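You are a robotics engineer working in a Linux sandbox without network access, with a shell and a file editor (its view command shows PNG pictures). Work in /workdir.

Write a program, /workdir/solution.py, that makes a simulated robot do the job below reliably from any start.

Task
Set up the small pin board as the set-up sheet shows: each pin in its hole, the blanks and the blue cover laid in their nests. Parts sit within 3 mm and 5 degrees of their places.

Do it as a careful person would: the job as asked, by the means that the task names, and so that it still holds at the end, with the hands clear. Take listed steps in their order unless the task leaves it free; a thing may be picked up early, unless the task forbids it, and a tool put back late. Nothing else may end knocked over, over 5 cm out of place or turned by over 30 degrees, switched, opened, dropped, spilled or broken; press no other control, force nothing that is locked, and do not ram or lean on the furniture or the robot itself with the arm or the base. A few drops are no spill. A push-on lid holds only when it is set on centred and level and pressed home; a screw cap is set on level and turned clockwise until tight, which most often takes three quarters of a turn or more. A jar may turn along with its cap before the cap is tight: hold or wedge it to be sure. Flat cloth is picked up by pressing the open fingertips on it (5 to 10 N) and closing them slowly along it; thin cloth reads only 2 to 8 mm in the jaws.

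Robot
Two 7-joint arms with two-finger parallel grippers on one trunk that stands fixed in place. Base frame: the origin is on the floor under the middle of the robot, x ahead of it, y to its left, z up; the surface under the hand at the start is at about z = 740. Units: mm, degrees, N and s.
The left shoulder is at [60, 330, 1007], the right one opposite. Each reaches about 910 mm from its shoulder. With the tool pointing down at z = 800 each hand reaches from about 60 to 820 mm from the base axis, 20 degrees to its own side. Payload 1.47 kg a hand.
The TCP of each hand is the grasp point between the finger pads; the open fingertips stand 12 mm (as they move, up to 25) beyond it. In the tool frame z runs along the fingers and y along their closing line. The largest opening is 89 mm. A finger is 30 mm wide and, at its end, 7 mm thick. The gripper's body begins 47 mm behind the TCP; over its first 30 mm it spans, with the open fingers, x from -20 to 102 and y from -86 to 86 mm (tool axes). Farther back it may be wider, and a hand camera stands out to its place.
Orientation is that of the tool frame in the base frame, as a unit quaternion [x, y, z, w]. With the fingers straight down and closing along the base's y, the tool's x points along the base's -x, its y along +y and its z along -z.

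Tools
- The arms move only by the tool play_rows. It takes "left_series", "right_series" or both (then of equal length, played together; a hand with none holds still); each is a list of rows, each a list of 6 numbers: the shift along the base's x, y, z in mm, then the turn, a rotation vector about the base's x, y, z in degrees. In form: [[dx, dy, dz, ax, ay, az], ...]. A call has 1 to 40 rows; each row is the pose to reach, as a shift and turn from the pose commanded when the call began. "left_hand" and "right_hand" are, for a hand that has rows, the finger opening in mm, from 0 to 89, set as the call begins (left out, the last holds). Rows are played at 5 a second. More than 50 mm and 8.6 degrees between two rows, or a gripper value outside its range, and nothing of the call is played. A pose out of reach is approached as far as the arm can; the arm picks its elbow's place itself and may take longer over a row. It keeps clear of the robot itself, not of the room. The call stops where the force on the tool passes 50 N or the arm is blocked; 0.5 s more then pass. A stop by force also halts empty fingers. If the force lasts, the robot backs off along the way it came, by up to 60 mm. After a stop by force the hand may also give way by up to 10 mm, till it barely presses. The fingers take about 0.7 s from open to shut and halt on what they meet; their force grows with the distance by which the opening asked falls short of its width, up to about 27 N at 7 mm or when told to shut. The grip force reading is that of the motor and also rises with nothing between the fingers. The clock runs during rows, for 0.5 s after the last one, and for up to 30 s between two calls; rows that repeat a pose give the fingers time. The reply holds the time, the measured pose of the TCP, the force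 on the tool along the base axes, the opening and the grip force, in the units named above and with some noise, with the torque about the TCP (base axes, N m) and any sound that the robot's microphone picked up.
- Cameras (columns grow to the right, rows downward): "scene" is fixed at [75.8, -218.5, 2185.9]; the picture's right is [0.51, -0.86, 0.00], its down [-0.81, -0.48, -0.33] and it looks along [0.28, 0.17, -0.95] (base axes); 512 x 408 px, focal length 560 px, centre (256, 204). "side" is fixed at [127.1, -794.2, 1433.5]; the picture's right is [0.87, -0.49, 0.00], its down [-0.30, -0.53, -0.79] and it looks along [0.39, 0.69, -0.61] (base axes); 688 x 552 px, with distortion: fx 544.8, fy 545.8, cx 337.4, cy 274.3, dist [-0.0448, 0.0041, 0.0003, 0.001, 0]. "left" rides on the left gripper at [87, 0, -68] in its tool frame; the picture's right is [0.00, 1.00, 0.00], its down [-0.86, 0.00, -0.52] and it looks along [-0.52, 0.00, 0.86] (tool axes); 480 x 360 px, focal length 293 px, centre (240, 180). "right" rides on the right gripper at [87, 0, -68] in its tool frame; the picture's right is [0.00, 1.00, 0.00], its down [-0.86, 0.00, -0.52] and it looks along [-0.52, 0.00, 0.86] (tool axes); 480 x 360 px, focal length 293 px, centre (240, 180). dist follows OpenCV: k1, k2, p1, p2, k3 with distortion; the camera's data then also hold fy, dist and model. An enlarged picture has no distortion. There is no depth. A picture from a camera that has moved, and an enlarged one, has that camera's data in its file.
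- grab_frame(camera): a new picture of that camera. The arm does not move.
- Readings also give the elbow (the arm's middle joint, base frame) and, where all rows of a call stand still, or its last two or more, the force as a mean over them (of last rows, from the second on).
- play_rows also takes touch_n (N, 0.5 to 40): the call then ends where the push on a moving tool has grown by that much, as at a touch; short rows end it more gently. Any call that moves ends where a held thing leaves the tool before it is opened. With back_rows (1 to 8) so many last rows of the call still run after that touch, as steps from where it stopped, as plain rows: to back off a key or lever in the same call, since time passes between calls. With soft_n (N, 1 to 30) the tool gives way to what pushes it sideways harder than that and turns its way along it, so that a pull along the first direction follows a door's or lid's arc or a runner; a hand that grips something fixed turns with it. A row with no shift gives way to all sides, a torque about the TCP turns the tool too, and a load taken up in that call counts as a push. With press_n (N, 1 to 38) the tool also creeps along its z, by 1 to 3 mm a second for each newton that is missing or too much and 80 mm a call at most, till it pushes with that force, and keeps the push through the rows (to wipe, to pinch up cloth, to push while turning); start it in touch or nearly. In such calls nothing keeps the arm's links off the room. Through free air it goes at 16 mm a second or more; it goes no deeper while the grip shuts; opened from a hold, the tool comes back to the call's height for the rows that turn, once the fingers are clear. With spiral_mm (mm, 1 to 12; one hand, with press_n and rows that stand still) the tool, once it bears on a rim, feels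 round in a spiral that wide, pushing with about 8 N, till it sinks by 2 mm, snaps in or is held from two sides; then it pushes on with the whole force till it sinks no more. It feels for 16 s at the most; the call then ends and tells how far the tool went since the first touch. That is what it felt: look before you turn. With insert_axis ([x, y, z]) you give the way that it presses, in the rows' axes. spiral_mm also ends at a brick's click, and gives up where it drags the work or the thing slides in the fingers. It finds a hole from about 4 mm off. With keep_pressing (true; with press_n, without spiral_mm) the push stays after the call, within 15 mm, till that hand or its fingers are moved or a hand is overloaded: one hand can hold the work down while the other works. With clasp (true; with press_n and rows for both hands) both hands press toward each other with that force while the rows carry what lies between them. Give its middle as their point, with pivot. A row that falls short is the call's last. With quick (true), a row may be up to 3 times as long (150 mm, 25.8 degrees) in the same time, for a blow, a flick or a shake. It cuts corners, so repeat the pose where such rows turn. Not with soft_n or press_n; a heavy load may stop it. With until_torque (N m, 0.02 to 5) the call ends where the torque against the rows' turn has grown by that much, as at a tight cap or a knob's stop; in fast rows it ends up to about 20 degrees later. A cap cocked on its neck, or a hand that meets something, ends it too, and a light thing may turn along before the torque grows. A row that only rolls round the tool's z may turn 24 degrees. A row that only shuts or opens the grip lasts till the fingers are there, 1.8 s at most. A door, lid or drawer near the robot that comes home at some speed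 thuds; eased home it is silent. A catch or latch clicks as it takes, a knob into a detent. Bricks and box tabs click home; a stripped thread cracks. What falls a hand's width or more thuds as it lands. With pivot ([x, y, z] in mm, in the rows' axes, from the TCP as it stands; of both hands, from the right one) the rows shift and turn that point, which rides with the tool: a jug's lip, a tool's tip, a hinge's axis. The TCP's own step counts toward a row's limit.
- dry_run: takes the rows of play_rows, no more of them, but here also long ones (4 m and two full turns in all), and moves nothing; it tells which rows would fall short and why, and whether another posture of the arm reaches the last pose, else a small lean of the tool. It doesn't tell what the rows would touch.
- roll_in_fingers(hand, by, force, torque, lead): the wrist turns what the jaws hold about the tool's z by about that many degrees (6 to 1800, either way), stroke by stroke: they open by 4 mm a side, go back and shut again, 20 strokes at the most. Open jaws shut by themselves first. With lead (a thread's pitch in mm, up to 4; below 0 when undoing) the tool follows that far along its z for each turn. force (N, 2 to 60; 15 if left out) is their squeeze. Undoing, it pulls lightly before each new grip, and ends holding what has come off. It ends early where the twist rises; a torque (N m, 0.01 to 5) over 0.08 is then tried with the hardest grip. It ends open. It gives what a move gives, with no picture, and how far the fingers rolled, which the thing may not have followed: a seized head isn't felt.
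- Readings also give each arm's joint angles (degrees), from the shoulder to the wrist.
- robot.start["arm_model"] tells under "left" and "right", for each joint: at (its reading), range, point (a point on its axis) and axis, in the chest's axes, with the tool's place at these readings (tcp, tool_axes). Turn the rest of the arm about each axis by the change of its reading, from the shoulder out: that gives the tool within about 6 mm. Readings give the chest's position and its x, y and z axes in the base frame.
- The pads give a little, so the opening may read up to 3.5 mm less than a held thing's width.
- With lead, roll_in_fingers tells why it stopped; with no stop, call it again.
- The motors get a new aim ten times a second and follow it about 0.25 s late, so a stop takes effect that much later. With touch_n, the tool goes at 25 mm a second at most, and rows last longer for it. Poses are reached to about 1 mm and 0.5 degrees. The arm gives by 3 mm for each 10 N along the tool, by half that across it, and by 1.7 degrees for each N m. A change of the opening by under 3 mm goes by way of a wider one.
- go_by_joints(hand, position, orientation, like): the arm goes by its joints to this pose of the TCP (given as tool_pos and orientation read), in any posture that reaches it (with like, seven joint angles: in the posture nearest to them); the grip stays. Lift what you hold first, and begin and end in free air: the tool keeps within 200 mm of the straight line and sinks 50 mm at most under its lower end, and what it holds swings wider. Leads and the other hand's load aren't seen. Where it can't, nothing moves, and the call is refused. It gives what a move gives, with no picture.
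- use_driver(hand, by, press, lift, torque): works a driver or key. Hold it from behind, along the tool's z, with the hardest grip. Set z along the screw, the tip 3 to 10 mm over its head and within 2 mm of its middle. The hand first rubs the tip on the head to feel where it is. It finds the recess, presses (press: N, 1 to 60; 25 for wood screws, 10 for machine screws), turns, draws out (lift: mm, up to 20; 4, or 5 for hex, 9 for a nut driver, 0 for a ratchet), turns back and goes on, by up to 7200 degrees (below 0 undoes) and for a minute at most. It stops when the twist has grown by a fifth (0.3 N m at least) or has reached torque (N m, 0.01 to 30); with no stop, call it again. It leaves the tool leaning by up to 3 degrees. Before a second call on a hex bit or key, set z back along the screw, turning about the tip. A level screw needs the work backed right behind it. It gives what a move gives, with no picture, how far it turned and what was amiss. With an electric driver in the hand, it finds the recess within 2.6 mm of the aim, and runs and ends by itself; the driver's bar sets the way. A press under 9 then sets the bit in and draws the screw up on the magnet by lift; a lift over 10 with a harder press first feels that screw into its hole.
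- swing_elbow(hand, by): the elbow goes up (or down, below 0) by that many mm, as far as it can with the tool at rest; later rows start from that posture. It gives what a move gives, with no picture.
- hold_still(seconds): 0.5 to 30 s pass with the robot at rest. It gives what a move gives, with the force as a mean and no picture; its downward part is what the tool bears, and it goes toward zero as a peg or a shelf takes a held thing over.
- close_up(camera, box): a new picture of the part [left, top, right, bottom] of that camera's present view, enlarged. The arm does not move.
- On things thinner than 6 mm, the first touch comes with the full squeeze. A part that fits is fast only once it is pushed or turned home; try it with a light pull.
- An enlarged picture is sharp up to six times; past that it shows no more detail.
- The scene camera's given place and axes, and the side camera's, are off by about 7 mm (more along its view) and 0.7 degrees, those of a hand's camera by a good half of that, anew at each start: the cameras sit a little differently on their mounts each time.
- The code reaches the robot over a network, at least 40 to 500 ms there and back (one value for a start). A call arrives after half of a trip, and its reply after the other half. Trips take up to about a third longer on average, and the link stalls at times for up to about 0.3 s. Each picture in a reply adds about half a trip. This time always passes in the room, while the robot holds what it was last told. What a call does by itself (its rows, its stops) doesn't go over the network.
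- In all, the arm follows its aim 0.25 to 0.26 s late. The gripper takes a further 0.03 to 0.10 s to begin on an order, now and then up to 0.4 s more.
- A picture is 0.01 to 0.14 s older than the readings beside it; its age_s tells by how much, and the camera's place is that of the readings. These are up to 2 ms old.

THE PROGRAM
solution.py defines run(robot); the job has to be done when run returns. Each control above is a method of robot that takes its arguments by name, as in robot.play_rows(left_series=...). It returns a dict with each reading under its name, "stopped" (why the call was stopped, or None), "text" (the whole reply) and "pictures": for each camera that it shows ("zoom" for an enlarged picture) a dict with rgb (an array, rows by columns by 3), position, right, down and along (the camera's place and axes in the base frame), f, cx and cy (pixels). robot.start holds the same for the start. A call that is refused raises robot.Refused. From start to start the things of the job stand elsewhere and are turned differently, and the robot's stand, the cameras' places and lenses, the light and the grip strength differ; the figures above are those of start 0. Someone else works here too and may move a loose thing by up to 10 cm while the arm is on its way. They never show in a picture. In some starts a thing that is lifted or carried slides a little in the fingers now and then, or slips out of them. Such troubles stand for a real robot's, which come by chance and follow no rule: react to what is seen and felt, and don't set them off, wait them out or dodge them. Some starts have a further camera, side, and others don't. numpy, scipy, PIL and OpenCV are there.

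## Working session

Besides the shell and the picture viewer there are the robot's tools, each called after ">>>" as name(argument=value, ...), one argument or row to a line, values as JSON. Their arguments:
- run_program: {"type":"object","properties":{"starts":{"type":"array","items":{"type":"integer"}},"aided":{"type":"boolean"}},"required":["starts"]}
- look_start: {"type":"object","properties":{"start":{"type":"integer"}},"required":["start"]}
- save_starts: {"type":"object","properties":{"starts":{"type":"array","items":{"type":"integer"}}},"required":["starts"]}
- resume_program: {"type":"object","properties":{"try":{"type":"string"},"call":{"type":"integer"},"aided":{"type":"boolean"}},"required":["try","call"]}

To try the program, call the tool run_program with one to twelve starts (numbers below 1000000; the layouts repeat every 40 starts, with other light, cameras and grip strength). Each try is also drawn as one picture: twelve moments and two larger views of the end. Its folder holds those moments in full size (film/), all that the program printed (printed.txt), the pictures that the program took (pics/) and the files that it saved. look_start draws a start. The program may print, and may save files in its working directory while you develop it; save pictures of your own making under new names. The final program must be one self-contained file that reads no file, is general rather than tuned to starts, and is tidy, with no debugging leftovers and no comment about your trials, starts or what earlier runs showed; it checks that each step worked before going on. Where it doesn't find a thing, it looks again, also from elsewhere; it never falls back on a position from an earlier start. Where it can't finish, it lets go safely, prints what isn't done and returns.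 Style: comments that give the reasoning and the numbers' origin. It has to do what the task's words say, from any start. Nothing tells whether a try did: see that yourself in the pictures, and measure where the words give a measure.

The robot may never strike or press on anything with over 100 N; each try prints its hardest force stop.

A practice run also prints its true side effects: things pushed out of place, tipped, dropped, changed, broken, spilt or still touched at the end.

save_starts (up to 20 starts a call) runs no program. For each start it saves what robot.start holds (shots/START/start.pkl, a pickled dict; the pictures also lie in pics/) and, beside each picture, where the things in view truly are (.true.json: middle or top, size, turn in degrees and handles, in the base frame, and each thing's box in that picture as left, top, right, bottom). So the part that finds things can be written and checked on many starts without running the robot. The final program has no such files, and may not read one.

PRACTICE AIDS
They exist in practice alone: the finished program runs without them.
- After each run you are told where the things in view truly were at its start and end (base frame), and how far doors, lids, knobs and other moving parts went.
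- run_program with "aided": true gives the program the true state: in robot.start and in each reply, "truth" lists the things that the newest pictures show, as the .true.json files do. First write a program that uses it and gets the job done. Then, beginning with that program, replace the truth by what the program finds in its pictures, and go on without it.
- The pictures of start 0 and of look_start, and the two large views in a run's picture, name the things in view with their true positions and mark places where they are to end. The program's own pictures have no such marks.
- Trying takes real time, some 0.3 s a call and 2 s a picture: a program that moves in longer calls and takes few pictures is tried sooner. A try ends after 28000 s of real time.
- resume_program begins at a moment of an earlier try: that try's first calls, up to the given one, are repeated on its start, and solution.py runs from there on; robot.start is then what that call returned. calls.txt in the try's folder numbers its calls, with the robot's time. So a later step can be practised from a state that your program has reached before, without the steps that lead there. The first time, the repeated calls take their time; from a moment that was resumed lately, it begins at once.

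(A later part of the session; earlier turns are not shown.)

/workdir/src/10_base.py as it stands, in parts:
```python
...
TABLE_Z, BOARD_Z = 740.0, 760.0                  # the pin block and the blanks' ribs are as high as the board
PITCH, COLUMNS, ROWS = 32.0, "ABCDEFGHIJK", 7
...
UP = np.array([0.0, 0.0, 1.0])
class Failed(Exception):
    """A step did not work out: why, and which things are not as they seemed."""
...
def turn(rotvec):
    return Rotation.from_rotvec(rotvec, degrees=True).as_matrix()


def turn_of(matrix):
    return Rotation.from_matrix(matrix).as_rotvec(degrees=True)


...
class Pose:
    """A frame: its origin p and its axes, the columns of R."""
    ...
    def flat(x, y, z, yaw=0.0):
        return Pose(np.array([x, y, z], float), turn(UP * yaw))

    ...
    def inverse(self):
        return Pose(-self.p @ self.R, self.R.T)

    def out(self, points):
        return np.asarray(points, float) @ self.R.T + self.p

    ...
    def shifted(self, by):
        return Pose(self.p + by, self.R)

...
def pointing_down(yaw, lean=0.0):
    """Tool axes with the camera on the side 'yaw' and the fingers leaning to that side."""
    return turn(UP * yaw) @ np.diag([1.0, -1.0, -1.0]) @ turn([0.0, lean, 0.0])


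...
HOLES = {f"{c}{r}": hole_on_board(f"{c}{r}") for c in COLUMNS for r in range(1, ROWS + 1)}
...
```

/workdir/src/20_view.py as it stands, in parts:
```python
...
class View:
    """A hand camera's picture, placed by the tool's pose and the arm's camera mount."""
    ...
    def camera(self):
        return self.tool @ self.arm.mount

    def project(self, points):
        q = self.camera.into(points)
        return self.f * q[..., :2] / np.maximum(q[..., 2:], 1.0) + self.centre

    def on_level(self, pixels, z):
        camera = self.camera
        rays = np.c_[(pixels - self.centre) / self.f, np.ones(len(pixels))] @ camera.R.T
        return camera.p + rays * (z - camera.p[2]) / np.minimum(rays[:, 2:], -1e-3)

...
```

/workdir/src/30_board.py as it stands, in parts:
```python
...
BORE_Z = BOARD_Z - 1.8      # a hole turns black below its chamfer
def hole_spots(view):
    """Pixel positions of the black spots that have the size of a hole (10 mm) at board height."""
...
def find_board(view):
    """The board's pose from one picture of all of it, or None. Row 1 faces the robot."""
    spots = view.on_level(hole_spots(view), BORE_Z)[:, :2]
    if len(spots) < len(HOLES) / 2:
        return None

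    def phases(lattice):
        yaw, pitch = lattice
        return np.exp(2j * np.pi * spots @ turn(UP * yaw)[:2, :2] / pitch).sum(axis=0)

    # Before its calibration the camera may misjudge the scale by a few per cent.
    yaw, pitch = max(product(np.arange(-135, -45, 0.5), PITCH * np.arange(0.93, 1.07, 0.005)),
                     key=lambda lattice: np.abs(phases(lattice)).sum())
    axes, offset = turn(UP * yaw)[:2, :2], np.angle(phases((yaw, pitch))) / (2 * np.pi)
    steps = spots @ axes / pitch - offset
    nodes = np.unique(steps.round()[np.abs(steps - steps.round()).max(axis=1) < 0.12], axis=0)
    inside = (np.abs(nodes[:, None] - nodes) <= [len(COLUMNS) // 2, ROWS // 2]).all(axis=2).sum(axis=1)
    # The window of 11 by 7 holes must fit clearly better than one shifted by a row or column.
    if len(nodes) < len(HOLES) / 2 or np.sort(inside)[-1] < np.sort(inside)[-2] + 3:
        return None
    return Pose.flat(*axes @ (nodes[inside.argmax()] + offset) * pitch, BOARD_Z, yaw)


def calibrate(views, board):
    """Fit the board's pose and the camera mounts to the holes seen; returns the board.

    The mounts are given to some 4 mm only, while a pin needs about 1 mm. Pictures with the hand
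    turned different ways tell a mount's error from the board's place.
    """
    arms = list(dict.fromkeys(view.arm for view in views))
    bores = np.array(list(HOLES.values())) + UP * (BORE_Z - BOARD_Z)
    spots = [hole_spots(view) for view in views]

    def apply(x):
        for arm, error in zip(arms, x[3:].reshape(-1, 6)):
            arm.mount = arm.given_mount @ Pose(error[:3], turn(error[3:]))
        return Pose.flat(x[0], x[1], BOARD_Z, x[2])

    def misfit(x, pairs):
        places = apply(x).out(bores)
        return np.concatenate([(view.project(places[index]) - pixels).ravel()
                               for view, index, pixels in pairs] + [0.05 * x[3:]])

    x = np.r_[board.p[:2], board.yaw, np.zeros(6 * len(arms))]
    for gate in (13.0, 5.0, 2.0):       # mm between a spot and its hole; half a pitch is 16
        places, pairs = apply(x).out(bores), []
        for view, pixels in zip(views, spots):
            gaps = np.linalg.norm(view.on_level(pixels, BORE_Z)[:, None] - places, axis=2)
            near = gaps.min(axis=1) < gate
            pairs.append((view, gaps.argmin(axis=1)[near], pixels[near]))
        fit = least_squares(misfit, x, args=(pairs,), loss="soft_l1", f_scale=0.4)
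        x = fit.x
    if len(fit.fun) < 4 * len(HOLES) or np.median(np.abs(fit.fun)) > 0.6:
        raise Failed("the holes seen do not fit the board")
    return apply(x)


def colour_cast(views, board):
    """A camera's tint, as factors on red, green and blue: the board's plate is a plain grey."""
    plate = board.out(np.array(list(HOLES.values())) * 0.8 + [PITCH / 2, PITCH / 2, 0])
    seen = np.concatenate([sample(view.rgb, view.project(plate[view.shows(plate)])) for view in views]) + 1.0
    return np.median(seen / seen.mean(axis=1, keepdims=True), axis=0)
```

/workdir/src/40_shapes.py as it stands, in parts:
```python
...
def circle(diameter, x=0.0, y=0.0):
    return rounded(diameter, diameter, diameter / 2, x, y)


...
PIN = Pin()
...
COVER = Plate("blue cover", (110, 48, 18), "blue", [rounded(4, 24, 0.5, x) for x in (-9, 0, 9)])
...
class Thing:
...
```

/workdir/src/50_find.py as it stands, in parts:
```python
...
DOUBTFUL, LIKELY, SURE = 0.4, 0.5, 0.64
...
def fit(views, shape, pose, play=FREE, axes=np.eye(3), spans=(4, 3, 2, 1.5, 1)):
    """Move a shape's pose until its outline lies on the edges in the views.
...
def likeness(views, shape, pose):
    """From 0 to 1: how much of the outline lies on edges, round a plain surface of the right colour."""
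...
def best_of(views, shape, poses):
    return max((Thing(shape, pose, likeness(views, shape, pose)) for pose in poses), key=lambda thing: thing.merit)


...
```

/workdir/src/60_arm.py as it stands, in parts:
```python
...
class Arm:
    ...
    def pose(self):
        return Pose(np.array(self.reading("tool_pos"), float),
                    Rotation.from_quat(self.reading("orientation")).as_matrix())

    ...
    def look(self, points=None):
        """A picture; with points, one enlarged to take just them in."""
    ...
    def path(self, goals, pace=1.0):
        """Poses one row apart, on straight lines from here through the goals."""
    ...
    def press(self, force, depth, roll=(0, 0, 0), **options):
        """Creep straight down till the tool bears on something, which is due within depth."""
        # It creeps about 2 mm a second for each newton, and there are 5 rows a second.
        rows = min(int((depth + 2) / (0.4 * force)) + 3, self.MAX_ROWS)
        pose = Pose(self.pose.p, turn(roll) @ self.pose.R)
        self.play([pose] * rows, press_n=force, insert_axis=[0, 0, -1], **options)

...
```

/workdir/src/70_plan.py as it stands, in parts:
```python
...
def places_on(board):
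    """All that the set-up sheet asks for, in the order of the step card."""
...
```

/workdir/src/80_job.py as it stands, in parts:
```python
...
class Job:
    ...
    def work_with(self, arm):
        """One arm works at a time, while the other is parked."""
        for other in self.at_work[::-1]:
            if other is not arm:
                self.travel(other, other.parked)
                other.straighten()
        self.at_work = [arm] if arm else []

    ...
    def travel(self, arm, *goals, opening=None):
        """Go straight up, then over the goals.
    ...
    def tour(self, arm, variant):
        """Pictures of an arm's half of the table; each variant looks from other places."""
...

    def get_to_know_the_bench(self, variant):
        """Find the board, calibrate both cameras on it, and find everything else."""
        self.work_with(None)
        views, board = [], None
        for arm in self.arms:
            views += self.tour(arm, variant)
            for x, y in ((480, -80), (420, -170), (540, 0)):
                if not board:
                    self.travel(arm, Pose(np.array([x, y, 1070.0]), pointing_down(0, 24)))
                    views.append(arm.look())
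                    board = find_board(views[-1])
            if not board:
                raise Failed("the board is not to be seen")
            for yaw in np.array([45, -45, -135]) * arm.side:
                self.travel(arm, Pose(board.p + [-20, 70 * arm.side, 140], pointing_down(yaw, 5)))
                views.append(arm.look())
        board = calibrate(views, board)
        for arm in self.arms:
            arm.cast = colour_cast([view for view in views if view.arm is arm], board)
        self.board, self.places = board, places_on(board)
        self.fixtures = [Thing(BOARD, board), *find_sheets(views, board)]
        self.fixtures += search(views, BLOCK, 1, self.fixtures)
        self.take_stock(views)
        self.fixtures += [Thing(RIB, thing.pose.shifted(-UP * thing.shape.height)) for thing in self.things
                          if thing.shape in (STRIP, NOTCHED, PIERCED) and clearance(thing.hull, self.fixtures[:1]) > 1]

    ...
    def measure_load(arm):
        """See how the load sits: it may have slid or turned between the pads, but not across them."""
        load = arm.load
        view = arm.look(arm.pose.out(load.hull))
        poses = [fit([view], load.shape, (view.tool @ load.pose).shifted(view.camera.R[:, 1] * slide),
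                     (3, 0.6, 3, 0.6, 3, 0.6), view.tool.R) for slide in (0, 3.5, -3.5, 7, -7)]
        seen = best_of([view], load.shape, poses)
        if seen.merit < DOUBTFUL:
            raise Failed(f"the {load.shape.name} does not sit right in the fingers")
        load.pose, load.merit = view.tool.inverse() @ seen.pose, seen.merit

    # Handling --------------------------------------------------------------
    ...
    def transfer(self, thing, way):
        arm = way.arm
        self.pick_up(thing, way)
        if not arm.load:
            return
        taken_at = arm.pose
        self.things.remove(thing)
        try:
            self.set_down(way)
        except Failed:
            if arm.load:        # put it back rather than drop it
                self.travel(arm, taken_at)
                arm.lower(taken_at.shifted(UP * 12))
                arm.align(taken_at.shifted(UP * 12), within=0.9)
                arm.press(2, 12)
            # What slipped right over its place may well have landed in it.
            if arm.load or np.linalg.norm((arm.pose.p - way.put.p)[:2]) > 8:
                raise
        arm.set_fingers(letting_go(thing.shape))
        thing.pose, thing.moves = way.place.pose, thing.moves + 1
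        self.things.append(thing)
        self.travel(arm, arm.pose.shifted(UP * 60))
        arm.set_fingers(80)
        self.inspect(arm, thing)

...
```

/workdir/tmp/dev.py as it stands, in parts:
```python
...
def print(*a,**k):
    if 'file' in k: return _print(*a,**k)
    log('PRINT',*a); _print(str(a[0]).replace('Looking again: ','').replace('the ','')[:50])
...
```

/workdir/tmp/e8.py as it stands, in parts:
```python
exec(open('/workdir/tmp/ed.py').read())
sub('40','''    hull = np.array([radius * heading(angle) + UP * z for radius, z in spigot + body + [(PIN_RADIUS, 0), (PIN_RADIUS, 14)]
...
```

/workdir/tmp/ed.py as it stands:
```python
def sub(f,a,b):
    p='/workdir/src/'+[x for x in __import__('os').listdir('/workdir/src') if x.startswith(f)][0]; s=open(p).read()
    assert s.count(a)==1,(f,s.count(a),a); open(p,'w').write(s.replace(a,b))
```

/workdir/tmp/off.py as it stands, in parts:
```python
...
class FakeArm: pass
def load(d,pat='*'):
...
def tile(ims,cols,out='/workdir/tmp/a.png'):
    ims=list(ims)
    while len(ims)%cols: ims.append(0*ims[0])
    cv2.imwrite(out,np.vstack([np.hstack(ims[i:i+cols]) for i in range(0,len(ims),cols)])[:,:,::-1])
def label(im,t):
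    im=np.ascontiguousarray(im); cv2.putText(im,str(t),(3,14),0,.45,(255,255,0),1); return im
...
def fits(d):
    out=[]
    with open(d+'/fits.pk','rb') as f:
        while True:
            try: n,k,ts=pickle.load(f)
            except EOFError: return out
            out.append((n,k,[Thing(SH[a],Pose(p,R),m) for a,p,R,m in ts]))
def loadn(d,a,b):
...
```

View /workdir/tmp/a.png

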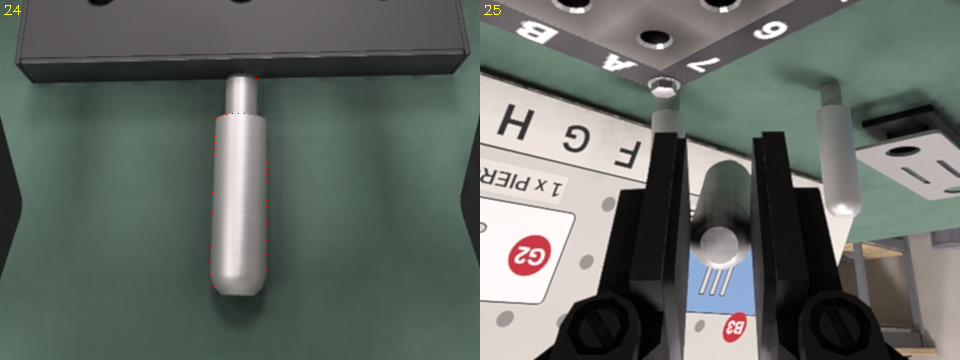

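```bash
cd /workdir && cat > tmp/held.py <<'EOF'
import os; os.environ['OMP_NUM_THREADS']='1'
exec(open('/workdir/tmp/off.py').read()); cv2.setNumThreads(1)
def view(d,n):
    p=pickle.load(open(f'{d}/v{n:03d}.pkl','rb')); p['rgb']=cv2.imdecode(p['png'],1); a=FakeArm(); a.name=p['arm']; a.pose=Pose(p['p'],p['R']); a.opening=p['opening']; a.mount=Pose(*p['m']); a.cast=p['cast']
    v=View(p,a); v.truth=p['truth']; return v
def held_cases(pat='01[234]'):
    for d in sorted(glob.glob(f'/workdir/runs/{pat}_start*')):
        if not os.path.exists(d+'/fits.pk'): continue
        F=fits(d)
        for i,(n,k,ts) in enumerate(F):
            if k!='expect' or not os.path.exists(f'{d}/v{n+1:03d}.pkl'): continue
            p=pickle.load(open(f'{d}/v{n+1:03d}.pkl','rb')); e=ts[0]
            if abs(p['opening']-e.shape.width)>4: continue
            T=[t for t in p['truth'] or [] if e.shape.name.split()[-1 if e.shape is COVER else 0] in t['name'] and np.linalg.norm(e.pose.p-t['centre'])<40]
            got=F[i+1][2][0] if i+1<len(F) and F[i+1][1]=='held' else None
            yield d,n+1,e,got,(T[0] if T else None),Pose(p['p'],p['R'])
def err(t,T): return t.pose.p-(0 if t.shape is PIN else t.pose.axis*t.shape.height/2)-T['centre']
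EOF
cat > tmp/t26.py <<'EOF'
exec(open('/workdir/tmp/held.py').read())
from collections import defaultdict
M=defaultdict(list)
for d,n,e,g,T,tool in held_cases():
    a=tool.R.T@e.pose.axis; key=(e.shape.name,round(np.degrees(np.arctan2(a[0],-a[2]))/15)*15)
    M[key].append(g.merit if g else 0)
    if T and (not g or np.linalg.norm(err(e,T))>3.5 or np.linalg.norm(err(g,T))>2.2 or g.merit<.5): print(d[14:],n,key,'true slide',-err(e,T)@tool.R,T['tilt'],*(('m %.2f'%g.merit,'err',err(g,T)@tool.R) if g else ['FAIL']))
for k,v in sorted(M.items()): print(k,len(v),np.percentile(v,[0,5,50]))
EOF
time python3 tmp/t26.py
```

```text
012_start0 62 ('pin', -30) true slide [ 0.92 -0.11 -0.77] 1 m 0.72 err [-1.43  0.06  4.44]
012_start0 81 ('strip blank', 0) true slide [-0.6  -0.16  5.5 ] 0 m 0.82 err [ 0.77  0.14 -0.31]
012_start4 71 ('pin', 0) true slide [0.66 0.66 3.8 ] 0 m 0.70 err [ 0.53 -0.61 -0.56]
012_start5 28 ('pin', 0) true slide [0.6  0.31 6.7 ] 1 m 0.69 err [ 1.21 -0.7  -1.46]
012_start6 63 ('strip blank', 0) true slide [ 3.    4.15 14.83] 0 m 0.85 err [ -3.02  -4.18 -14.89]
012_start6 66 ('notched blank', 0) true slide [-3.9  0.2  2.4] 1 m 0.80 err [-0.02 -0.67  0.87]
012_start6 71 ('notched blank', 0) true slide [ 2.13  3.73 13.06] 0 m 0.85 err [ -2.15  -3.73 -13.11]
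012_start7 50 ('pin', 0) true slide [0.91 0.3  0.01] 0 m 0.43 err [ 0.8  -0.52  0.21]
012_start7 53 ('pin', 0) true slide [-1.14  0.18 -0.  ] 0 m 0.51 err [ 2.24 -0.52  0.13]
012_start8 63 ('strip blank', 0) true slide [ 2.61  1.61 13.86] 0 m 0.86 err [ -2.48  -1.58 -13.97]
012_start8 71 ('notched blank', 0) true slide [ 1.67  2.76 14.82] 0 m 0.84 err [ -1.7   -2.73 -14.73]
013_start16 25 ('pin', -30) true slide [-0.61  0.02 -1.06] 1 m 0.81 err [ 1.57  0.54 -1.89]
013_start16 99 ('strip blank', 0) true slide [ 2.96  3.19 14.48] 0 m 0.90 err [ -2.84  -3.25 -14.59]
013_start17 40 ('pin', 0) true slide [-0.58  0.4   4.5 ] 1 m 0.60 err [ 1.15 -0.29 -1.55]
013_start19 31 ('pin', 0) true slide [0.88 0.07 4.8 ] 1 m 0.85 err [ 0.2  -0.1  -0.47]
013_start19 58 ('strip blank', 0) true slide [0.14 0.06 4.3 ] 1 m 0.87 err [ 0.57 -0.14  0.35]
013_start19 70 ('notched blank', 0) true slide [-2.57  0.12  3.  ] 1 m 0.87 err [-0.71 -0.32 -0.11]
013_start20 66 ('strip blank', 0) true slide [ 1.9   2.68 14.4 ] 0 m 0.80 err [ -1.92  -2.68 -14.54]
013_start20 74 ('notched blank', 0) true slide [ 1.4   3.98 14.06] 0 m 0.79 err [ -1.35  -3.95 -14.14]
013_start21 66 ('strip blank', 0) true slide [ 2.97  4.04 15.44] 0 m 0.84 err [ -2.95  -4.05 -15.47]
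013_start21 74 ('notched blank', 0) true slide [ 1.9   3.06 13.62] 0 m 0.84 err [ -1.75  -3.1  -13.69]
013_start26 75 ('notched blank', 0) true slide [ 1.68  1.71 14.39] 0 m 0.79 err [ -1.63  -1.7  -14.37]
013_start4 71 ('notched blank', 0) true slide [ 2.4   2.52 11.25] 0 m 0.82 err [ -2.58  -2.52 -10.97]
014_start15 40 ('pin', 0) true slide [0.23 0.26 4.9 ] 0 m 0.55 err [ 1.61 -0.3  -2.41]
014_start15 62 ('strip blank', 0) true slide [-0.39 -0.33  4.4 ] 0 m 0.85 err [0.28 0.24 0.09]
014_start15 74 ('pierced blank', 0) true slide [0.83 0.12 3.9 ] 1 m 0.81 err [0.07 0.2  0.05]
014_start27 71 ('pin', 0) true slide [-0.43  0.32  3.6 ] 0 m 0.67 err [ 0.6  -0.38 -0.72]
014_start30 25 ('pin', -30) true slide [-23.03   0.92  11.4 ] 57 FAIL
014_start30 81 ('strip blank', 0) true slide [ 1.77  2.91 13.1 ] 0 m 0.82 err [ -1.76  -2.91 -13.17]
014_start30 89 ('notched blank', 0) true slide [ 0.95  3.59 12.44] 0 m 0.83 err [ -0.88  -3.58 -12.56]
014_start32 154 ('notched blank', 0) true slide [-3.95 -0.49  3.11] 1 m 0.80 err [-0.52  0.11  0.2 ]
014_start36 54 ('pin', 30) true slide [ 0.08 -0.03 -2.12] 0 m 0.70 err [-1.06  0.28  2.21]
014_start36 63 ('pin', 0) true slide [-0.45 -0.16 10.81] 2 m 0.43 err [ 4.4   0.37 -5.82]
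014_start37 71 ('notched blank', 0) true slide [ 2.79  1.57 14.84] 0 m 0.78 err [ -2.54  -1.52 -14.95]
014_start57 73 ('pin', -105) true slide [1.42 0.34 5.52] 91 m 0.65 err [ 0.07 -0.29 -0.29]
('blue cover', 0) 62 [0.78 0.8  0.86]
('notched blank', 0) 132 [0.71 0.75 0.82]
('pierced blank', 0) 26 [0.8  0.81 0.82]
('pierced blank', 15) 4 [0.79 0.79 0.83]
('pin', -105) 2 [0.65 0.65 0.66]
('pin', -90) 5 [0.65 0.65 0.68]
('pin', -75) 3 [0.59 0.59 0.65]
('pin', -45) 11 [0.6  0.64 0.76]
('pin', -30) 10 [0.   0.3  0.73]
('pin', -15) 6 [0.62 0.63 0.8 ]
('pin', 0) 333 [0.43 0.58 0.7 ]
('pin', 15) 20 [0.58 0.6  0.7 ]
('pin', 30) 2 [0.7  0.71 0.74]
('pin', 45) 2 [0.82 0.82 0.85]
('pin', 60) 11 [0.7  0.73 0.83]
('pin', 105) 2 [0.75 0.75 0.77]
('strip blank', 0) 132 [0.7  0.79 0.85]
real	0m6.534s
user	0m0.724s
sys	0m0.404s
```

```bash
cd /workdir && cat > tmp/t27.py <<'EOF'
exec(open('/workdir/tmp/held.py').read())
def old(v,e): return best_of([v],e.shape,[fit([v],e.shape,e.pose.shifted(v.camera.R[:,1]*s),(3,.6,3,.6,3,.6),v.tool.R) for s in (0,3.5,-3.5,7,-7)])
def new(v,e,pl,pen,S):
    ts=[fit([v],e.shape,e.pose.shifted(s),(pl,.6,pl,.6,3,.6),v.tool.R) for s in S]
    ts=[Thing(e.shape,p,likeness([v],e.shape,p)) for p in ts]
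    return max(ts,key=lambda t:t.merit-pen*np.linalg.norm(t.pose.p-e.pose.p))
R=[];k=0
for d,n,e,g,T,tool in held_cases():
    if e.shape is not PIN or not T or not g: continue
    k+=1
    if k%4 and np.linalg.norm(err(e,T))<3 and np.linalg.norm(err(g,T))<1.8: continue
    v=view(d,n); A=[v.camera.R[:,1]*s for s in (0,3.5,-3.5,7,-7)]; B=[v.tool.R@[x,0,z] for x,z in ((0,0),(4,0),(-4,0),(8,0),(-8,0),(0,5),(0,10),(0,15),(0,-5))]
    o=[old(v,e),new(v,e,3,0,B),new(v,e,3,.01,B),new(v,e,6,0,B),new(v,e,6,.01,B),new(v,e,10,.01,B)]
    R.append([np.linalg.norm(err(t,T)[:2]) for t in o]+[abs(err(t,T)[2]) for t in o])
    if max(R[-1])>2.2: print(d[14:],n,np.round(R[-1],1),np.round([t.merit for t in o],2))
print(len(R),np.mean(R,0))
EOF
time python3 tmp/t27.py; cat tmp/t25.out; ls -la tmp/t25.pk
```

```text
012_start0 62 [3.5 5.  5.  5.4 5.4 5.2 3.1 3.5 3.5 3.6 3.6 3.6] [0.72 0.74 0.74 0.75 0.75 0.74]
012_start12 34 [0.8 1.2 0.8 0.7 0.7 0.8 2.  2.7 2.  1.9 1.9 2.1] [0.77 0.77 0.77 0.77 0.77 0.77]
012_start4 103 [1.  2.1 1.  1.7 1.3 1.3 1.2 2.3 1.2 1.9 1.5 1.6] [0.71 0.71 0.71 0.72 0.72 0.71]
012_start7 53 [2.3 2.3 2.3 2.5 2.5 2.7 0.1 0.1 0.1 0.1 0.1 0.2] [0.51 0.51 0.51 0.51 0.51 0.5 ]
013_start10 34 [1.2 1.5 1.  1.2 1.2 1.4 1.6 2.3 1.4 1.8 1.8 2. ] [0.71 0.71 0.7  0.71 0.71 0.71]
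013_start16 25 [2.4 3.4 1.4 3.6 1.4 1.5 0.9 1.1 0.1 1.1 0.  0. ] [0.81 0.82 0.81 0.82 0.81 0.81]
013_start17 40 [1.2 2.  2.  0.5 0.5 0.4 1.5 2.6 2.6 0.6 0.6 0.2] [0.6  0.6  0.6  0.59 0.59 0.59]
013_start21 46 [1.1 1.6 1.1 1.1 1.1 1.  1.8 2.9 1.8 1.9 1.9 1.7] [0.7 0.7 0.7 0.7 0.7 0.7]
014_start15 40 [1.6 0.4 0.4 0.5 1.1 0.9 2.4 0.4 0.4 0.9 1.7 1.4] [0.55 0.58 0.58 0.56 0.56 0.56]
014_start31 34 [0.6 1.4 1.4 0.6 0.6 0.6 0.9 2.4 2.4 0.7 0.9 0.6] [0.67 0.7  0.7  0.67 0.67 0.68]
014_start36 54 [0.3 0.4 0.4 0.4 0.4 0.4 2.4 4.  2.2 2.3 2.  2.3] [0.7  0.71 0.7  0.7  0.7  0.7 ]
014_start36 63 [4.5 0.3 0.3 0.5 0.5 0.3 5.8 0.8 0.8 1.2 1.2 0.8] [0.43 0.61 0.61 0.61 0.61 0.61]
014_start36 96 [0.5 0.7 0.4 0.5 0.5 0.4 1.8 2.3 1.6 1.8 1.8 1.7] [0.64 0.64 0.64 0.65 0.65 0.64]
116 [0.75 0.89 0.76 0.79 0.75 0.78 0.8  1.01 0.82 0.88 0.84 0.86]
real	1m20.816s
user	0m51.492s
sys	0m0.722s
ls: cannot access 'tmp/t25.pk': No such file or directory
```

```bash
cd /workdir && cat > tmp/e9.py <<'EOF'
exec(open('/workdir/tmp/ed.py').read())
sub('80','''        poses = [fit([view], load.shape, (view.tool @ load.pose).shifted(view.camera.R[:, 1] * slide),
                     (3, 0.6, 3, 0.6, 3, 0.6), view.tool.R) for slide in (0, 3.5, -3.5, 7, -7)]
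        seen = best_of([view], load.shape, poses)
        if seen.merit < DOUBTFUL:
            raise Failed(f"the {load.shape.name} does not sit right in the fingers")
        load.pose, load.merit = view.tool.inverse() @ seen.pose, seen.merit
''','''        expected = view.tool @ load.pose
        slides = [(x, 0, 0) for x in (0, 4, -4, 8, -8)] + [(0, 0, z) for z in (-5, 5, 10, 15)]
        poses = [fit([view], load.shape, view.tool @ load.pose.shifted(slide), (6, 0.6, 6, 0.6, 3, 0.6), view.tool.R)
                 for slide in slides]
        # A slide along the line of sight hardly shows, so of like fits the nearer is taken.
        seen = max(poses, key=lambda pose: likeness([view], load.shape, pose) - np.linalg.norm(pose.p - expected.p) / 100)
        load.merit = likeness([view], load.shape, seen)
        if load.merit < DOUBTFUL:
            raise Failed(f"the {load.shape.name} does not sit right in the fingers")
        load.pose = view.tool.inverse() @ seen
''')
sub('80','''                arm.press(2, 12)
''','''                arm.press(4, 14)
''')
EOF
python3 tmp/e9.py
cat > tmp/t28.py <<'EOF'
exec(open('/workdir/tmp/held.py').read())
ims=[]
for n in (9,10,11,20,21,22):
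    v=view('/workdir/runs/014_start25',n); im=v.rgb.copy(); P=hole_spots(v)
    for p in P: cv2.circle(im,tuple(p.round().astype(int)),1,(255,0,0),-1)
    ims.append(label(im,f'{n} {len(P)}'))
tile(ims[:3],3)
EOF
python3 tmp/t28.py
```

```text
(no output)
```

View /workdir/tmp/a.png

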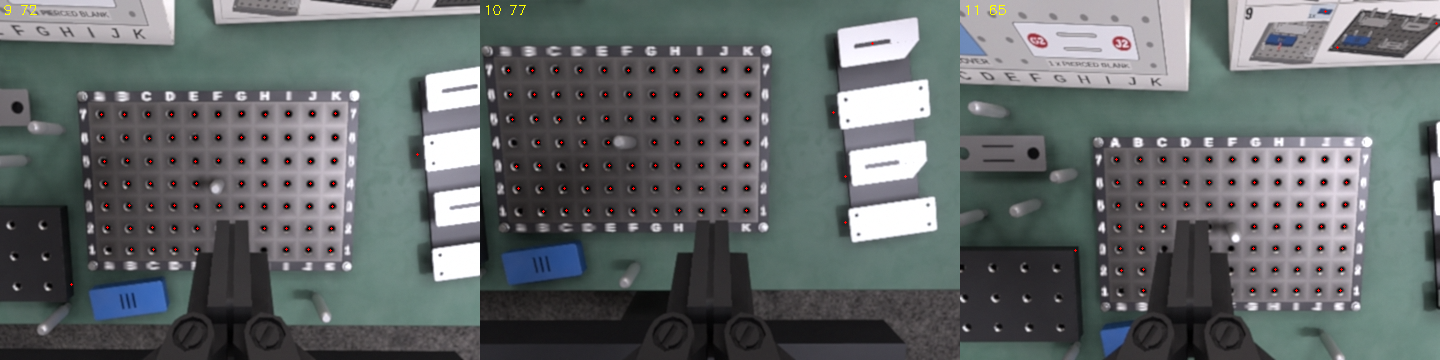

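```bash
cd /workdir && cat > tmp/e9.py <<'EOF'
exec(open('/workdir/tmp/ed.py').read())
sub('30','''    inside = (np.abs(nodes[:, None] - nodes) <= [len(COLUMNS) // 2, ROWS // 2]).all(axis=2).sum(axis=1)
    # The window of 11 by 7 holes must fit clearly better than one shifted by a row or column.
    if len(nodes) < len(HOLES) / 2 or np.sort(inside)[-1] < np.sort(inside)[-2] + 3:
        return None
    return Pose.flat(*axes @ (nodes[inside.argmax()] + offset) * pitch, BOARD_Z, yaw)
''','''    middles = np.median(steps, axis=0).round() + list(product(range(-5, 6), repeat=2))
    inside = (np.abs(middles[:, None] - nodes) <= [len(COLUMNS) // 2, ROWS // 2]).all(axis=2).sum(axis=1)
    # The window of 11 by 7 holes must fit clearly better than one shifted by a row or column.
    if len(nodes) < len(HOLES) / 2 or np.sort(inside)[-1] < np.sort(inside)[-2] + 3:
        return None
    return Pose.flat(*axes @ (middles[inside.argmax()] + offset) * pitch, BOARD_Z, yaw)
''')
EOF
python3 tmp/e9.py
cat > tmp/t28.py <<'EOF'
exec(open('/workdir/tmp/held.py').read())
o=[]
for d in sorted(glob.glob('/workdir/runs/01[234]_start*')):
    b=find_board(view(d,9)); o.append(f"{d[23:]}:{'None' if b is None else b.p[:2].round().astype(int)}")
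print(*o)
EOF
python3 tmp/t28.py; ls -la tmp/t25.pk; cat tmp/t25.out
```

```text
0:[472 -49] 10:[ 527 -144] 11:[474 -48] 12:[575 -47] 13:[ 476 -158] 3:[426   1] 4:[ 527 -146] 5:[477 -51] 6:[ 524 -102] 7:[430 -48] 8:[ 472 -100] 9:[423 -50] 10:[ 527 -145] 14:[522 -45] 16:[475 -51] 17:[527   4] 18:[ 578 -155] 19:[525 -52] 20:[ 467 -152] 21:[ 477 -147] 23:[524  -1] 24:[ 526 -203] 26:[ 428 -199] 4:[ 527 -146] 15:[484 -98] 22:[525 -51] 25:[474 -48] 27:[572 -98] 28:[ 427 -154] 29:[477   0] 30:[ 527 -204] 31:[530 -41] 32:[ 426 -103] 36:[ 572 -196] 37:[ 425 -155] 57:[527   3]ls: cannot access 'tmp/t25.pk': No such file or directory
```

```bash
cd /workdir && cat > tmp/t29.py <<'EOF'
exec(open('/workdir/tmp/held.py').read())
E=[]
for d in sorted(glob.glob('/workdir/runs/01[234]_start*')):
    seen={}
    for f in sorted(glob.glob(d+'/v*.pkl'))[::-1]:
        p=pickle.load(open(f,'rb'))
        if p['arm'] not in seen: e=Pose(*p['gm']).inverse()@Pose(*p['m']); seen[p['arm']]=np.r_[e.p,turn_of(e.R)]
        if len(seen)==2: break
    E+=seen.values()
E=np.array(E); print(E.std(0),np.abs(E).max(0),E.mean(0))
rng=np.random.default_rng(0)
for d in ('014_start31','013_start20','014_start36'):
    S=loadn('/workdir/runs/'+d,1,23); A={}
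    for v in S: v.arm=A.setdefault(v.arm.name,v.arm)
    true={a:a.mount for a in A.values()}; o=[]
    sp={id(v):hole_spots(v) for v in S}; hs=hole_spots; hole_spots=lambda v:sp[id(v)]
    for i in range(12):
        for a in true: e=rng.normal(size=6)*E.std(0)*2; a.mount=a.given_mount=true[a]@Pose(e[:3],turn(e[3:]))
        try:
            b=find_board(S[8]); b0=b
            if b is None: o.append('None'); continue
            b=calibrate(S,b); o.append(f"{np.linalg.norm(b.p-b0.p):.0f}:{max(np.linalg.norm(a.mount.p-true[a].p) for a in true):.1f}")
        except Failed: o.append('F')
    print(*o); hole_spots=hs
EOF
time python3 tmp/t29.py
```

```text
[2.65 2.29 5.75 0.25 0.26 0.24] [ 7.56  6.9  13.9   0.49  0.99  0.5 ] [ 0.06  0.27 -0.04 -0.05 -0.05  0.03]
1:0.0 16:32.6 3:0.0 9:0.0 14:52.5 2:12.7 6:0.0 9:0.0 2:0.0 13:0.0 9:0.0 8:31.7
3:0.0 11:23.9 11:0.0 6:0.0 7:0.0 4:0.0 15:0.0 5:45.4 12:35.0 8:10.3 5:7.1 10:0.0
7:0.0 1:16.7 3:0.0 4:0.0 8:0.0 5:25.6 11:25.3 14:0.0 6:0.0 8:0.0 9:0.0 9:0.0
real	0m16.994s
user	0m10.557s
sys	0m0.096s
```

```bash
cd /workdir && cat > tmp/e9.py <<'EOF'
exec(open('/workdir/tmp/ed.py').read())
s=open('/workdir/src/30_board.py').read()
a=s.index('def calibrate('); b=s.index('def colour_cast(')
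s=s[:a]+'''def calibrate(arm, views, board):
    """Fit the arm's camera mount and the board's pose to the holes seen; returns the board.

    The mount is given to some 4 mm only, while a pin needs about 1 mm. Pictures with the hand
    turned different ways tell the mount's error from the board's place.
    """
    bores = np.array(list(HOLES.values())) + UP * (BORE_Z - BOARD_Z)
    spots = [hole_spots(view) for view in views]

    def apply(x):
        arm.mount = arm.given_mount @ Pose(x[3:6], turn(x[6:]))
        return Pose.flat(x[0], x[1], BOARD_Z, x[2])

    def misfit(x, pairs):
        places = apply(x).out(bores)
        return np.concatenate([(view.project(places[index]) - pixels).ravel()
                               for view, index, pixels in pairs] + [0.05 * x[3:]])

    # A spot more than half a pitch off would be taken for the next hole. So the fit begins where
    # the first guess errs least: in the middle of the pictures, with the hand turned little.
    x = np.r_[board.p[:2], board.yaw, np.zeros(6)]
    for most_yaw, most_pixels, most_mm in ((50, 90, 16), (50, 300, 8), (180, 300, 8), (180, 300, 2)):
        places, pairs = apply(x).out(bores), []
        for view, pixels in zip(views, spots):
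            gaps = np.linalg.norm(view.on_level(pixels, BORE_Z)[:, None] - places, axis=2)
            near = (gaps.min(axis=1) < most_mm) & (np.linalg.norm(pixels - view.centre, axis=1) < most_pixels)
            if abs(view.tool.yaw) < most_yaw:
                pairs.append((view, gaps.argmin(axis=1)[near], pixels[near]))
        fit = least_squares(misfit, x, args=(pairs,), loss="soft_l1", f_scale=0.4)
        x = fit.x
    if len(fit.fun) < 4 * len(HOLES) or np.median(np.abs(fit.fun)) > 0.6:
        raise Failed("the holes seen do not fit the board")
    return apply(x)


'''+s[b:]
open('/workdir/src/30_board.py','w').write(s)
s=open('/workdir/src/80_job.py').read()
a=s.index('    def get_to_know_the_bench('); b=s.index('        self.board, self.places = board, places_on(board)')
s=s[:a]+'''    def spot_board(self, arm, variant):
        self.work_with(arm)
        for x, y in ((480, -80), (420, -170), (540, 0)):
            self.travel(arm, Pose(np.array([x, y, 1070.0]), pointing_down(-8 * (variant % 3), 24)), opening=0)
            board = find_board(arm.look())
            if board:
                return board
        raise Failed("the board is not to be seen")

    def get_to_know_the_bench(self, variant):
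        """Find the board, calibrate both cameras on it, and find everything else."""
        self.work_with(None)
        views, boards = [], [self.spot_board(self.arms[0], variant)]
        for arm in self.arms:
            own_views = self.tour(arm, variant)
            for yaw in np.array([45, -45, -135]) * arm.side:
                self.travel(arm, Pose(boards[-1].p + [-20, 70 * arm.side, 140], pointing_down(yaw, 5)))
                own_views.append(arm.look())
            boards.append(calibrate(arm, own_views, boards[-1]))
            arm.cast = colour_cast(own_views, boards[-1])
            views += own_views
        _, one, other = boards
        if np.linalg.norm(one.p - other.p) > 2:
            raise Failed("the two hands see the board in different places")
        board = Pose.flat(*(one.p + other.p) / 2, (one.yaw + other.yaw) / 2)
'''+s[b:]
open('/workdir/src/80_job.py','w').write(s)
EOF
python3 tmp/e9.py
cat > tmp/t29.py <<'EOF'
exec(open('/workdir/tmp/held.py').read())
sd=np.array([2.65,2.29,5.75,.25,.26,.24]); rng=np.random.default_rng(0)
for d in ('014_start31','013_start20','014_start36','014_start25','012_start3','013_start18','013_start26'):
    S=loadn('/workdir/runs/'+d,*((1,23) if '25' not in d else (23,46))); A={}
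    for v in S: v.arm=A.setdefault(v.arm.name,v.arm)
    true={a:a.mount for a in A.values()}; o=[]
    sp={id(v):hole_spots(v) for v in S}; hs=hole_spots; hole_spots=lambda v:sp[id(v)]
    for i in range(14):
        for a in true: e=rng.normal(size=6)*sd*2; a.mount=a.given_mount=true[a]@Pose(e[:3],turn(e[3:]))
        try:
            B=[find_board(S[8])]
            if B[0] is None: o.append('None'); continue
            for a in (A['right'],A['left']): B.append(calibrate(a,[v for v in S if v.arm is a and v is not S[8]],B[-1]))
            o.append(f"{max(np.linalg.norm(a.mount.p-true[a].p) for a in true):.1f}"+('!' if np.linalg.norm(B[1].p-B[2].p)>2 else ''))
        except Failed: o.append('F')
    print(*o,B[1].p[:2],B[2].p[:2]); hole_spots=hs
EOF
time python3 tmp/t29.py; ls tmp/t25.pk
```

```text
0.3 0.3 0.3 0.3 0.3 0.3 0.3 0.3 0.3 0.3 0.3 0.3 0.3 0.3 [525.07 -50.21] [525.15 -50.31]
0.2 0.2 0.2 0.2 0.2 0.2 0.2 0.2 F 0.2 0.2 0.2 0.2 0.2 [ 475.02 -149.96] [ 475.19 -150.34]Traceback (most recent call last):
  File "/workdir/tmp/t29.py", line 16, in <module>
    print(*o,B[1].p[:2],B[2].p[:2]); hole_spots=hs
                        ~^^^
IndexError: list index out of range

real	0m16.565s
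user	0m10.228s
sys	0m0.072s
ls: cannot access 'tmp/t25.pk': No such file or directory
```

```bash
cd /workdir && python3 - <<'EOF'
s=open('tmp/t29.py').read()
s=s.replace("print(*o,B[1].p[:2],B[2].p[:2])","print(*o,*[b.p[:2] for b in B[1:]],N[-2:])").replace("except Failed: o.append('F')","except Failed: o.append(f'F{a.name[0]}{N[-1]}')")
s=s.replace("sd=np","N=[]; _ls=least_squares\ndef least_squares(*a,**k):\n    r=_ls(*a,**k); N.append((len(r.fun)//2,round(float(np.median(np.abs(r.fun))),2))); return r\nsd=np")
open('tmp/t29.py','w').write(s)
EOF
time python3 tmp/t29.py; ls tmp/t25.pk
```

```text
0.3 0.3 0.3 0.3 0.3 0.3 0.3 0.3 0.3 0.3 0.3 0.3 0.3 0.3 [525.07 -50.21] [525.15 -50.31] [(286, 0.16), (286, 0.16)]
0.2 0.2 0.2 0.2 0.2 0.2 0.2 0.2 Fl(137, 0.11) 0.2 0.2 0.2 0.2 0.2 [ 475.02 -149.96] [ 475.19 -150.34] [(248, 0.17), (248, 0.17)]
Fl(132, 0.19) Fl(132, 0.19) 0.5 0.5 0.5 Fl(132, 0.19) 0.5 Fl(132, 0.19) 0.5 0.5 Fl(132, 0.19) 0.5 0.5 Fl(132, 0.19) [ 575.31 -200.14] [(132, 0.19), (132, 0.19)]
0.1 0.1 0.1 0.1 0.1 0.1 0.1 0.1 0.1 0.1 0.1 0.1 0.1 0.1 [475.13 -50.15] [475.02 -50.  ] [(362, 0.17), (361, 0.16)]
0.1 0.1 0.1 0.1 0.1 0.1 0.1 0.1 0.1 0.1 0.1 0.1 0.1 0.1 [425.2    0.01] [425.16  -0.14] [(335, 0.15), (335, 0.15)]
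0.3 0.3 0.3 0.3 0.3 0.3 0.3 0.3 0.3 0.3 0.3 0.3 0.3 0.3 [ 575.05 -150.2 ] [ 575.25 -150.32] [(234, 0.13), (232, 0.13)]
0.2 0.2 Fl(140, 0.11) 0.2 0.2 0.2 0.2 None 0.2 0.2 0.2 0.2 0.2 0.2 [ 425.15 -200.09] [ 425.09 -200.16] [(222, 0.12), (222, 0.12)]
real	0m35.654s
user	0m21.533s
sys	0m0.056s
ls: cannot access 'tmp/t25.pk': No such file or directory
```

```bash
cd /workdir && cat > tmp/t30.py <<'EOF'
exec(open('/workdir/tmp/held.py').read())
_ls=least_squares
def least_squares(*a,**k):
    r=_ls(*a,**k); print([(round(v.tool.yaw),len(i)) for v,i,p in k['args'][0] if len(i)],round(float(np.median(np.abs(r.fun))),2),r.x,r.nfev); return r
sd=np.array([2.65,2.29,5.75,.25,.26,.24]); rng=np.random.default_rng(1)
S=[v for v in loadn('/workdir/runs/014_start36',1,23) if v.arm.name=='left']; a=S[0].arm; true=a.mount
for v in S: v.arm=a
for i in range(3):
    e=rng.normal(size=6)*sd*2; a.mount=a.given_mount=true@Pose(e[:3],turn(e[3:])); print(e)
    with suppress(Failed): calibrate(a,S,Pose.flat(575,-200,760,-90))
EOF
python3 tmp/t30.py
```

```text
[ 1.83  3.76  3.8  -0.65  0.47  0.21]
[(45, 11), (-45, 13)] 0.05 [ 574.24 -200.61  -90.87   -0.9    -3.02   -3.97    0.89   -0.77    0.58] 21
[(0, 8), (0, 41), (0, 4), (45, 41), (-45, 42)] 0.1 [ 575.05 -200.38  -90.17   -1.75   -3.5    -3.94    0.76   -0.47   -0.07] 11
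[(0, 8), (0, 41), (0, 4), (45, 41), (-45, 42), (-135, 42)] 0.15 [ 574.67 -200.32  -90.19   -2.08   -3.24   -3.64    0.76   -0.42   -0.04] 7
[(0, 7), (0, 41), (0, 4), (45, 41), (-45, 42), (-135, 42)] 0.15 [ 574.68 -200.32  -90.19   -2.05   -3.26   -3.64    0.76   -0.42   -0.05] 4
[-2.85  2.66  4.19  0.15  0.01  0.26]
[(45, 11), (-45, 13)] 0.06 [ 576.99 -199.72  -88.72    0.77   -1.91   -4.25    0.08    0.65   -1.4 ] 17
[(0, 40), (0, 4), (45, 41), (-45, 42)] 0.1 [ 575.07 -200.37  -90.15    3.     -2.51   -4.3    -0.05   -0.04   -0.14] 16
[(0, 8), (0, 41), (0, 4), (45, 41), (-45, 42), (-135, 42)] 0.15 [ 574.67 -200.32  -90.19    2.57   -2.21   -3.97   -0.03    0.04   -0.09] 6
[(0, 7), (0, 41), (0, 4), (45, 41), (-45, 42), (-135, 42)] 0.15 [ 574.68 -200.32  -90.19    2.6    -2.23   -3.97   -0.04    0.03   -0.1 ] 4
[-3.9  -0.75 -5.54  0.3   0.02 -0.14]
[(45, 11), (-45, 13)] 0.06 [ 577.51 -199.54  -88.3     1.26    1.51    5.48   -0.09    0.83   -1.36] 18
[(0, 16), (0, 4), (45, 42), (-45, 42)] 0.11 [ 575.09 -200.36  -90.14    4.      0.94    5.43   -0.2    -0.03    0.25] 13
[(0, 8), (0, 41), (0, 4), (45, 42), (-45, 42), (-135, 42)] 0.15 [ 574.68 -200.32  -90.19    3.64    1.24    5.75   -0.19    0.03    0.31] 6
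[(0, 7), (0, 41), (0, 4), (45, 42), (-45, 42), (-135, 42)] 0.15 [ 574.68 -200.32  -90.19    3.66    1.23    5.75   -0.19    0.03    0.3 ] 4
```

```bash
cd /workdir && cat > tmp/e9.py <<'EOF'
s=open('/workdir/src/30_board.py').read()
a=s.index('def calibrate('); b=s.index('def colour_cast(')
s=s[:a]+'''def calibrate(views, board):
    """Fit the board's pose and the camera mounts to the holes seen; returns the board.

    The mounts are given to some 4 mm only, while a pin needs about 1 mm. Pictures with the hand
    turned different ways tell a mount's error from the board's place.
    """
    arms = list(dict.fromkeys(view.arm for view in views))
    bores = np.array(list(HOLES.values())) + UP * (BORE_Z - BOARD_Z)
    spots = [hole_spots(view) for view in views]

    def apply(x):
        for arm, error in zip(arms, x[3:].reshape(-1, 6)):
            arm.mount = arm.given_mount @ Pose(error[:3], turn(error[3:] / 10))     # a tenth of a degree is like a mm
        return Pose.flat(x[0], x[1], BOARD_Z, x[2])

    def misfit(x, pairs):
        places = apply(x).out(bores)
        return np.concatenate([(view.project(places[index]) - pixels).ravel()
                               for view, index, pixels in pairs] + [0.05 * x[3:]])

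    # A spot more than half a pitch off would be taken for the next hole. So the fit begins where
    # the first guess errs least: in the middle of the pictures, with the hand turned little.
    x = np.r_[board.p[:2], board.yaw, np.zeros(6 * len(arms))]
    for most_yaw, most_pixels, most_mm in ((50, 100, 16), (50, 300, 10), (180, 300, 8), (180, 300, 2)):
        places, pairs = apply(x).out(bores), []
        for view, pixels in zip(views, spots):
            gaps = np.linalg.norm(view.on_level(pixels, BORE_Z)[:, None] - places, axis=2)
            near = (gaps.min(axis=1) < most_mm) & (np.linalg.norm(pixels - view.centre, axis=1) < most_pixels)
            if abs(view.tool.yaw) < most_yaw:
                pairs.append((view, gaps.argmin(axis=1)[near], pixels[near]))
        fit = least_squares(misfit, x, args=(pairs,), loss="soft_l1", f_scale=0.4)
        x = fit.x
    # Each picture with the hand turned shows some 40 holes, and a good fit leaves 0.15 pixels.
    if np.median(np.abs(fit.fun)) > 0.6 or any(len(index) < 15 for view, index, _ in pairs if abs(view.tool.yaw) > 40):
        raise Failed("the holes seen do not fit the board")
    return apply(x)


'''+s[b:]
open('/workdir/src/30_board.py','w').write(s)
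s=open('/workdir/src/80_job.py').read()
a=s.index('    def spot_board('); b=s.index('        self.board, self.places = board, places_on(board)')
s=s[:a]+'''    def spot_board(self, arm, variant):
        self.work_with(arm)
        arm.mount = arm.given_mount
        for x, y in np.roll([(480, -80), (420, -170), (540, 0)], variant, axis=0):
            self.travel(arm, Pose(np.array([x, y, 1070.0]), pointing_down(0, 24)), opening=0)
            board = find_board(arm.look())
            if board:
                return board
        raise Failed("the board is not to be seen")

    def get_to_know_the_bench(self, variant):
        """Find the board, calibrate both cameras on it, and find everything else."""
        self.work_with(None)
        views, board = [], self.spot_board(self.arms[0], variant)
        for arm in self.arms:
            views += self.tour(arm, variant)
            for yaw in np.array([45, -45, -135]) * arm.side:
                self.travel(arm, Pose(board.p + [-20, 70 * arm.side, 140], pointing_down(yaw, 5)))
                views.append(arm.look())
            board = calibrate(views, board)
            arm.cast = colour_cast([view for view in views if view.arm is arm], board)
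'''+s[b:]
open('/workdir/src/80_job.py','w').write(s)
EOF
python3 tmp/e9.py
cat > tmp/t29.py <<'EOF'
exec(open('/workdir/tmp/held.py').read())
N=[]; _ls=least_squares
def least_squares(*a,**k):
    r=_ls(*a,**k); N.append(min([len(i) for v,i,p in k['args'][0] if abs(v.tool.yaw)>40])); return r
sd=np.array([2.65,2.29,5.75,.25,.26,.24]); rng=np.random.default_rng(0)
for d in ('014_start31','013_start20','014_start36','014_start25','012_start3','013_start18','013_start26'):
    S=loadn('/workdir/runs/'+d,*((1,23) if '25' not in d else (23,46))); A={}
    for v in S: v.arm=A.setdefault(v.arm.name,v.arm)
    true={a:a.mount for a in A.values()}; o=[]
    sp={id(v):hole_spots(v) for v in S}; hs=hole_spots; hole_spots=lambda v:sp[id(v)]
    for i in range(14):
        for a in true: e=rng.normal(size=6)*sd*2; a.mount=a.given_mount=true[a]@Pose(e[:3],turn(e[3:]))
        try:
            b=find_board(S[8]); V=[]
            if b is None: o.append('None'); continue
            for a in (A['right'],A['left']): V+=[v for v in S if v.arm is a and v is not S[8]]; b=calibrate(V,b)
            o.append(f"{max(np.linalg.norm(a.mount.p-true[a].p) for a in true):.1f}")
        except Failed: o.append('F')
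    print(*o,b.p[:2],N[-1]); hole_spots=hs
EOF
time python3 tmp/t29.py; ls tmp/t25.pk
```

```text
0.3 0.3 0.3 0.3 0.3 0.3 0.3 0.3 0.3 0.3 0.3 0.3 0.3 0.3 [525.13 -50.25] 42
0.1 0.1 0.1 0.1 0.1 0.1 0.1 0.1 F 0.1 0.1 0.1 0.1 0.1 [ 475.05 -150.15] 43
0.1 0.1 0.1 0.1 0.1 0.1 0.1 0.1 0.1 0.1 0.1 0.1 0.1 0.1 [ 575.15 -200.19] 43
0.1 0.1 0.1 0.1 0.1 0.1 0.1 0.1 0.1 0.1 0.1 0.1 0.1 0.1 [475.05 -50.07] 37
0.1 0.1 0.1 0.1 0.1 0.1 0.1 0.1 0.1 0.1 0.1 0.1 0.1 0.1 [425.19  -0.07] 43
0.2 0.2 0.2 0.3 0.3 0.3 0.2 0.3 0.3 F F 0.3 0.3 0.2 [ 575.12 -150.26] 43
0.2 0.2 0.2 F 0.2 0.2 0.2 None 0.2 0.2 0.2 0.2 0.2 0.2 [ 425.06 -200.13] 42
real	0m49.889s
user	0m32.733s
sys	0m0.136s
ls: cannot access 'tmp/t25.pk': No such file or directory
```

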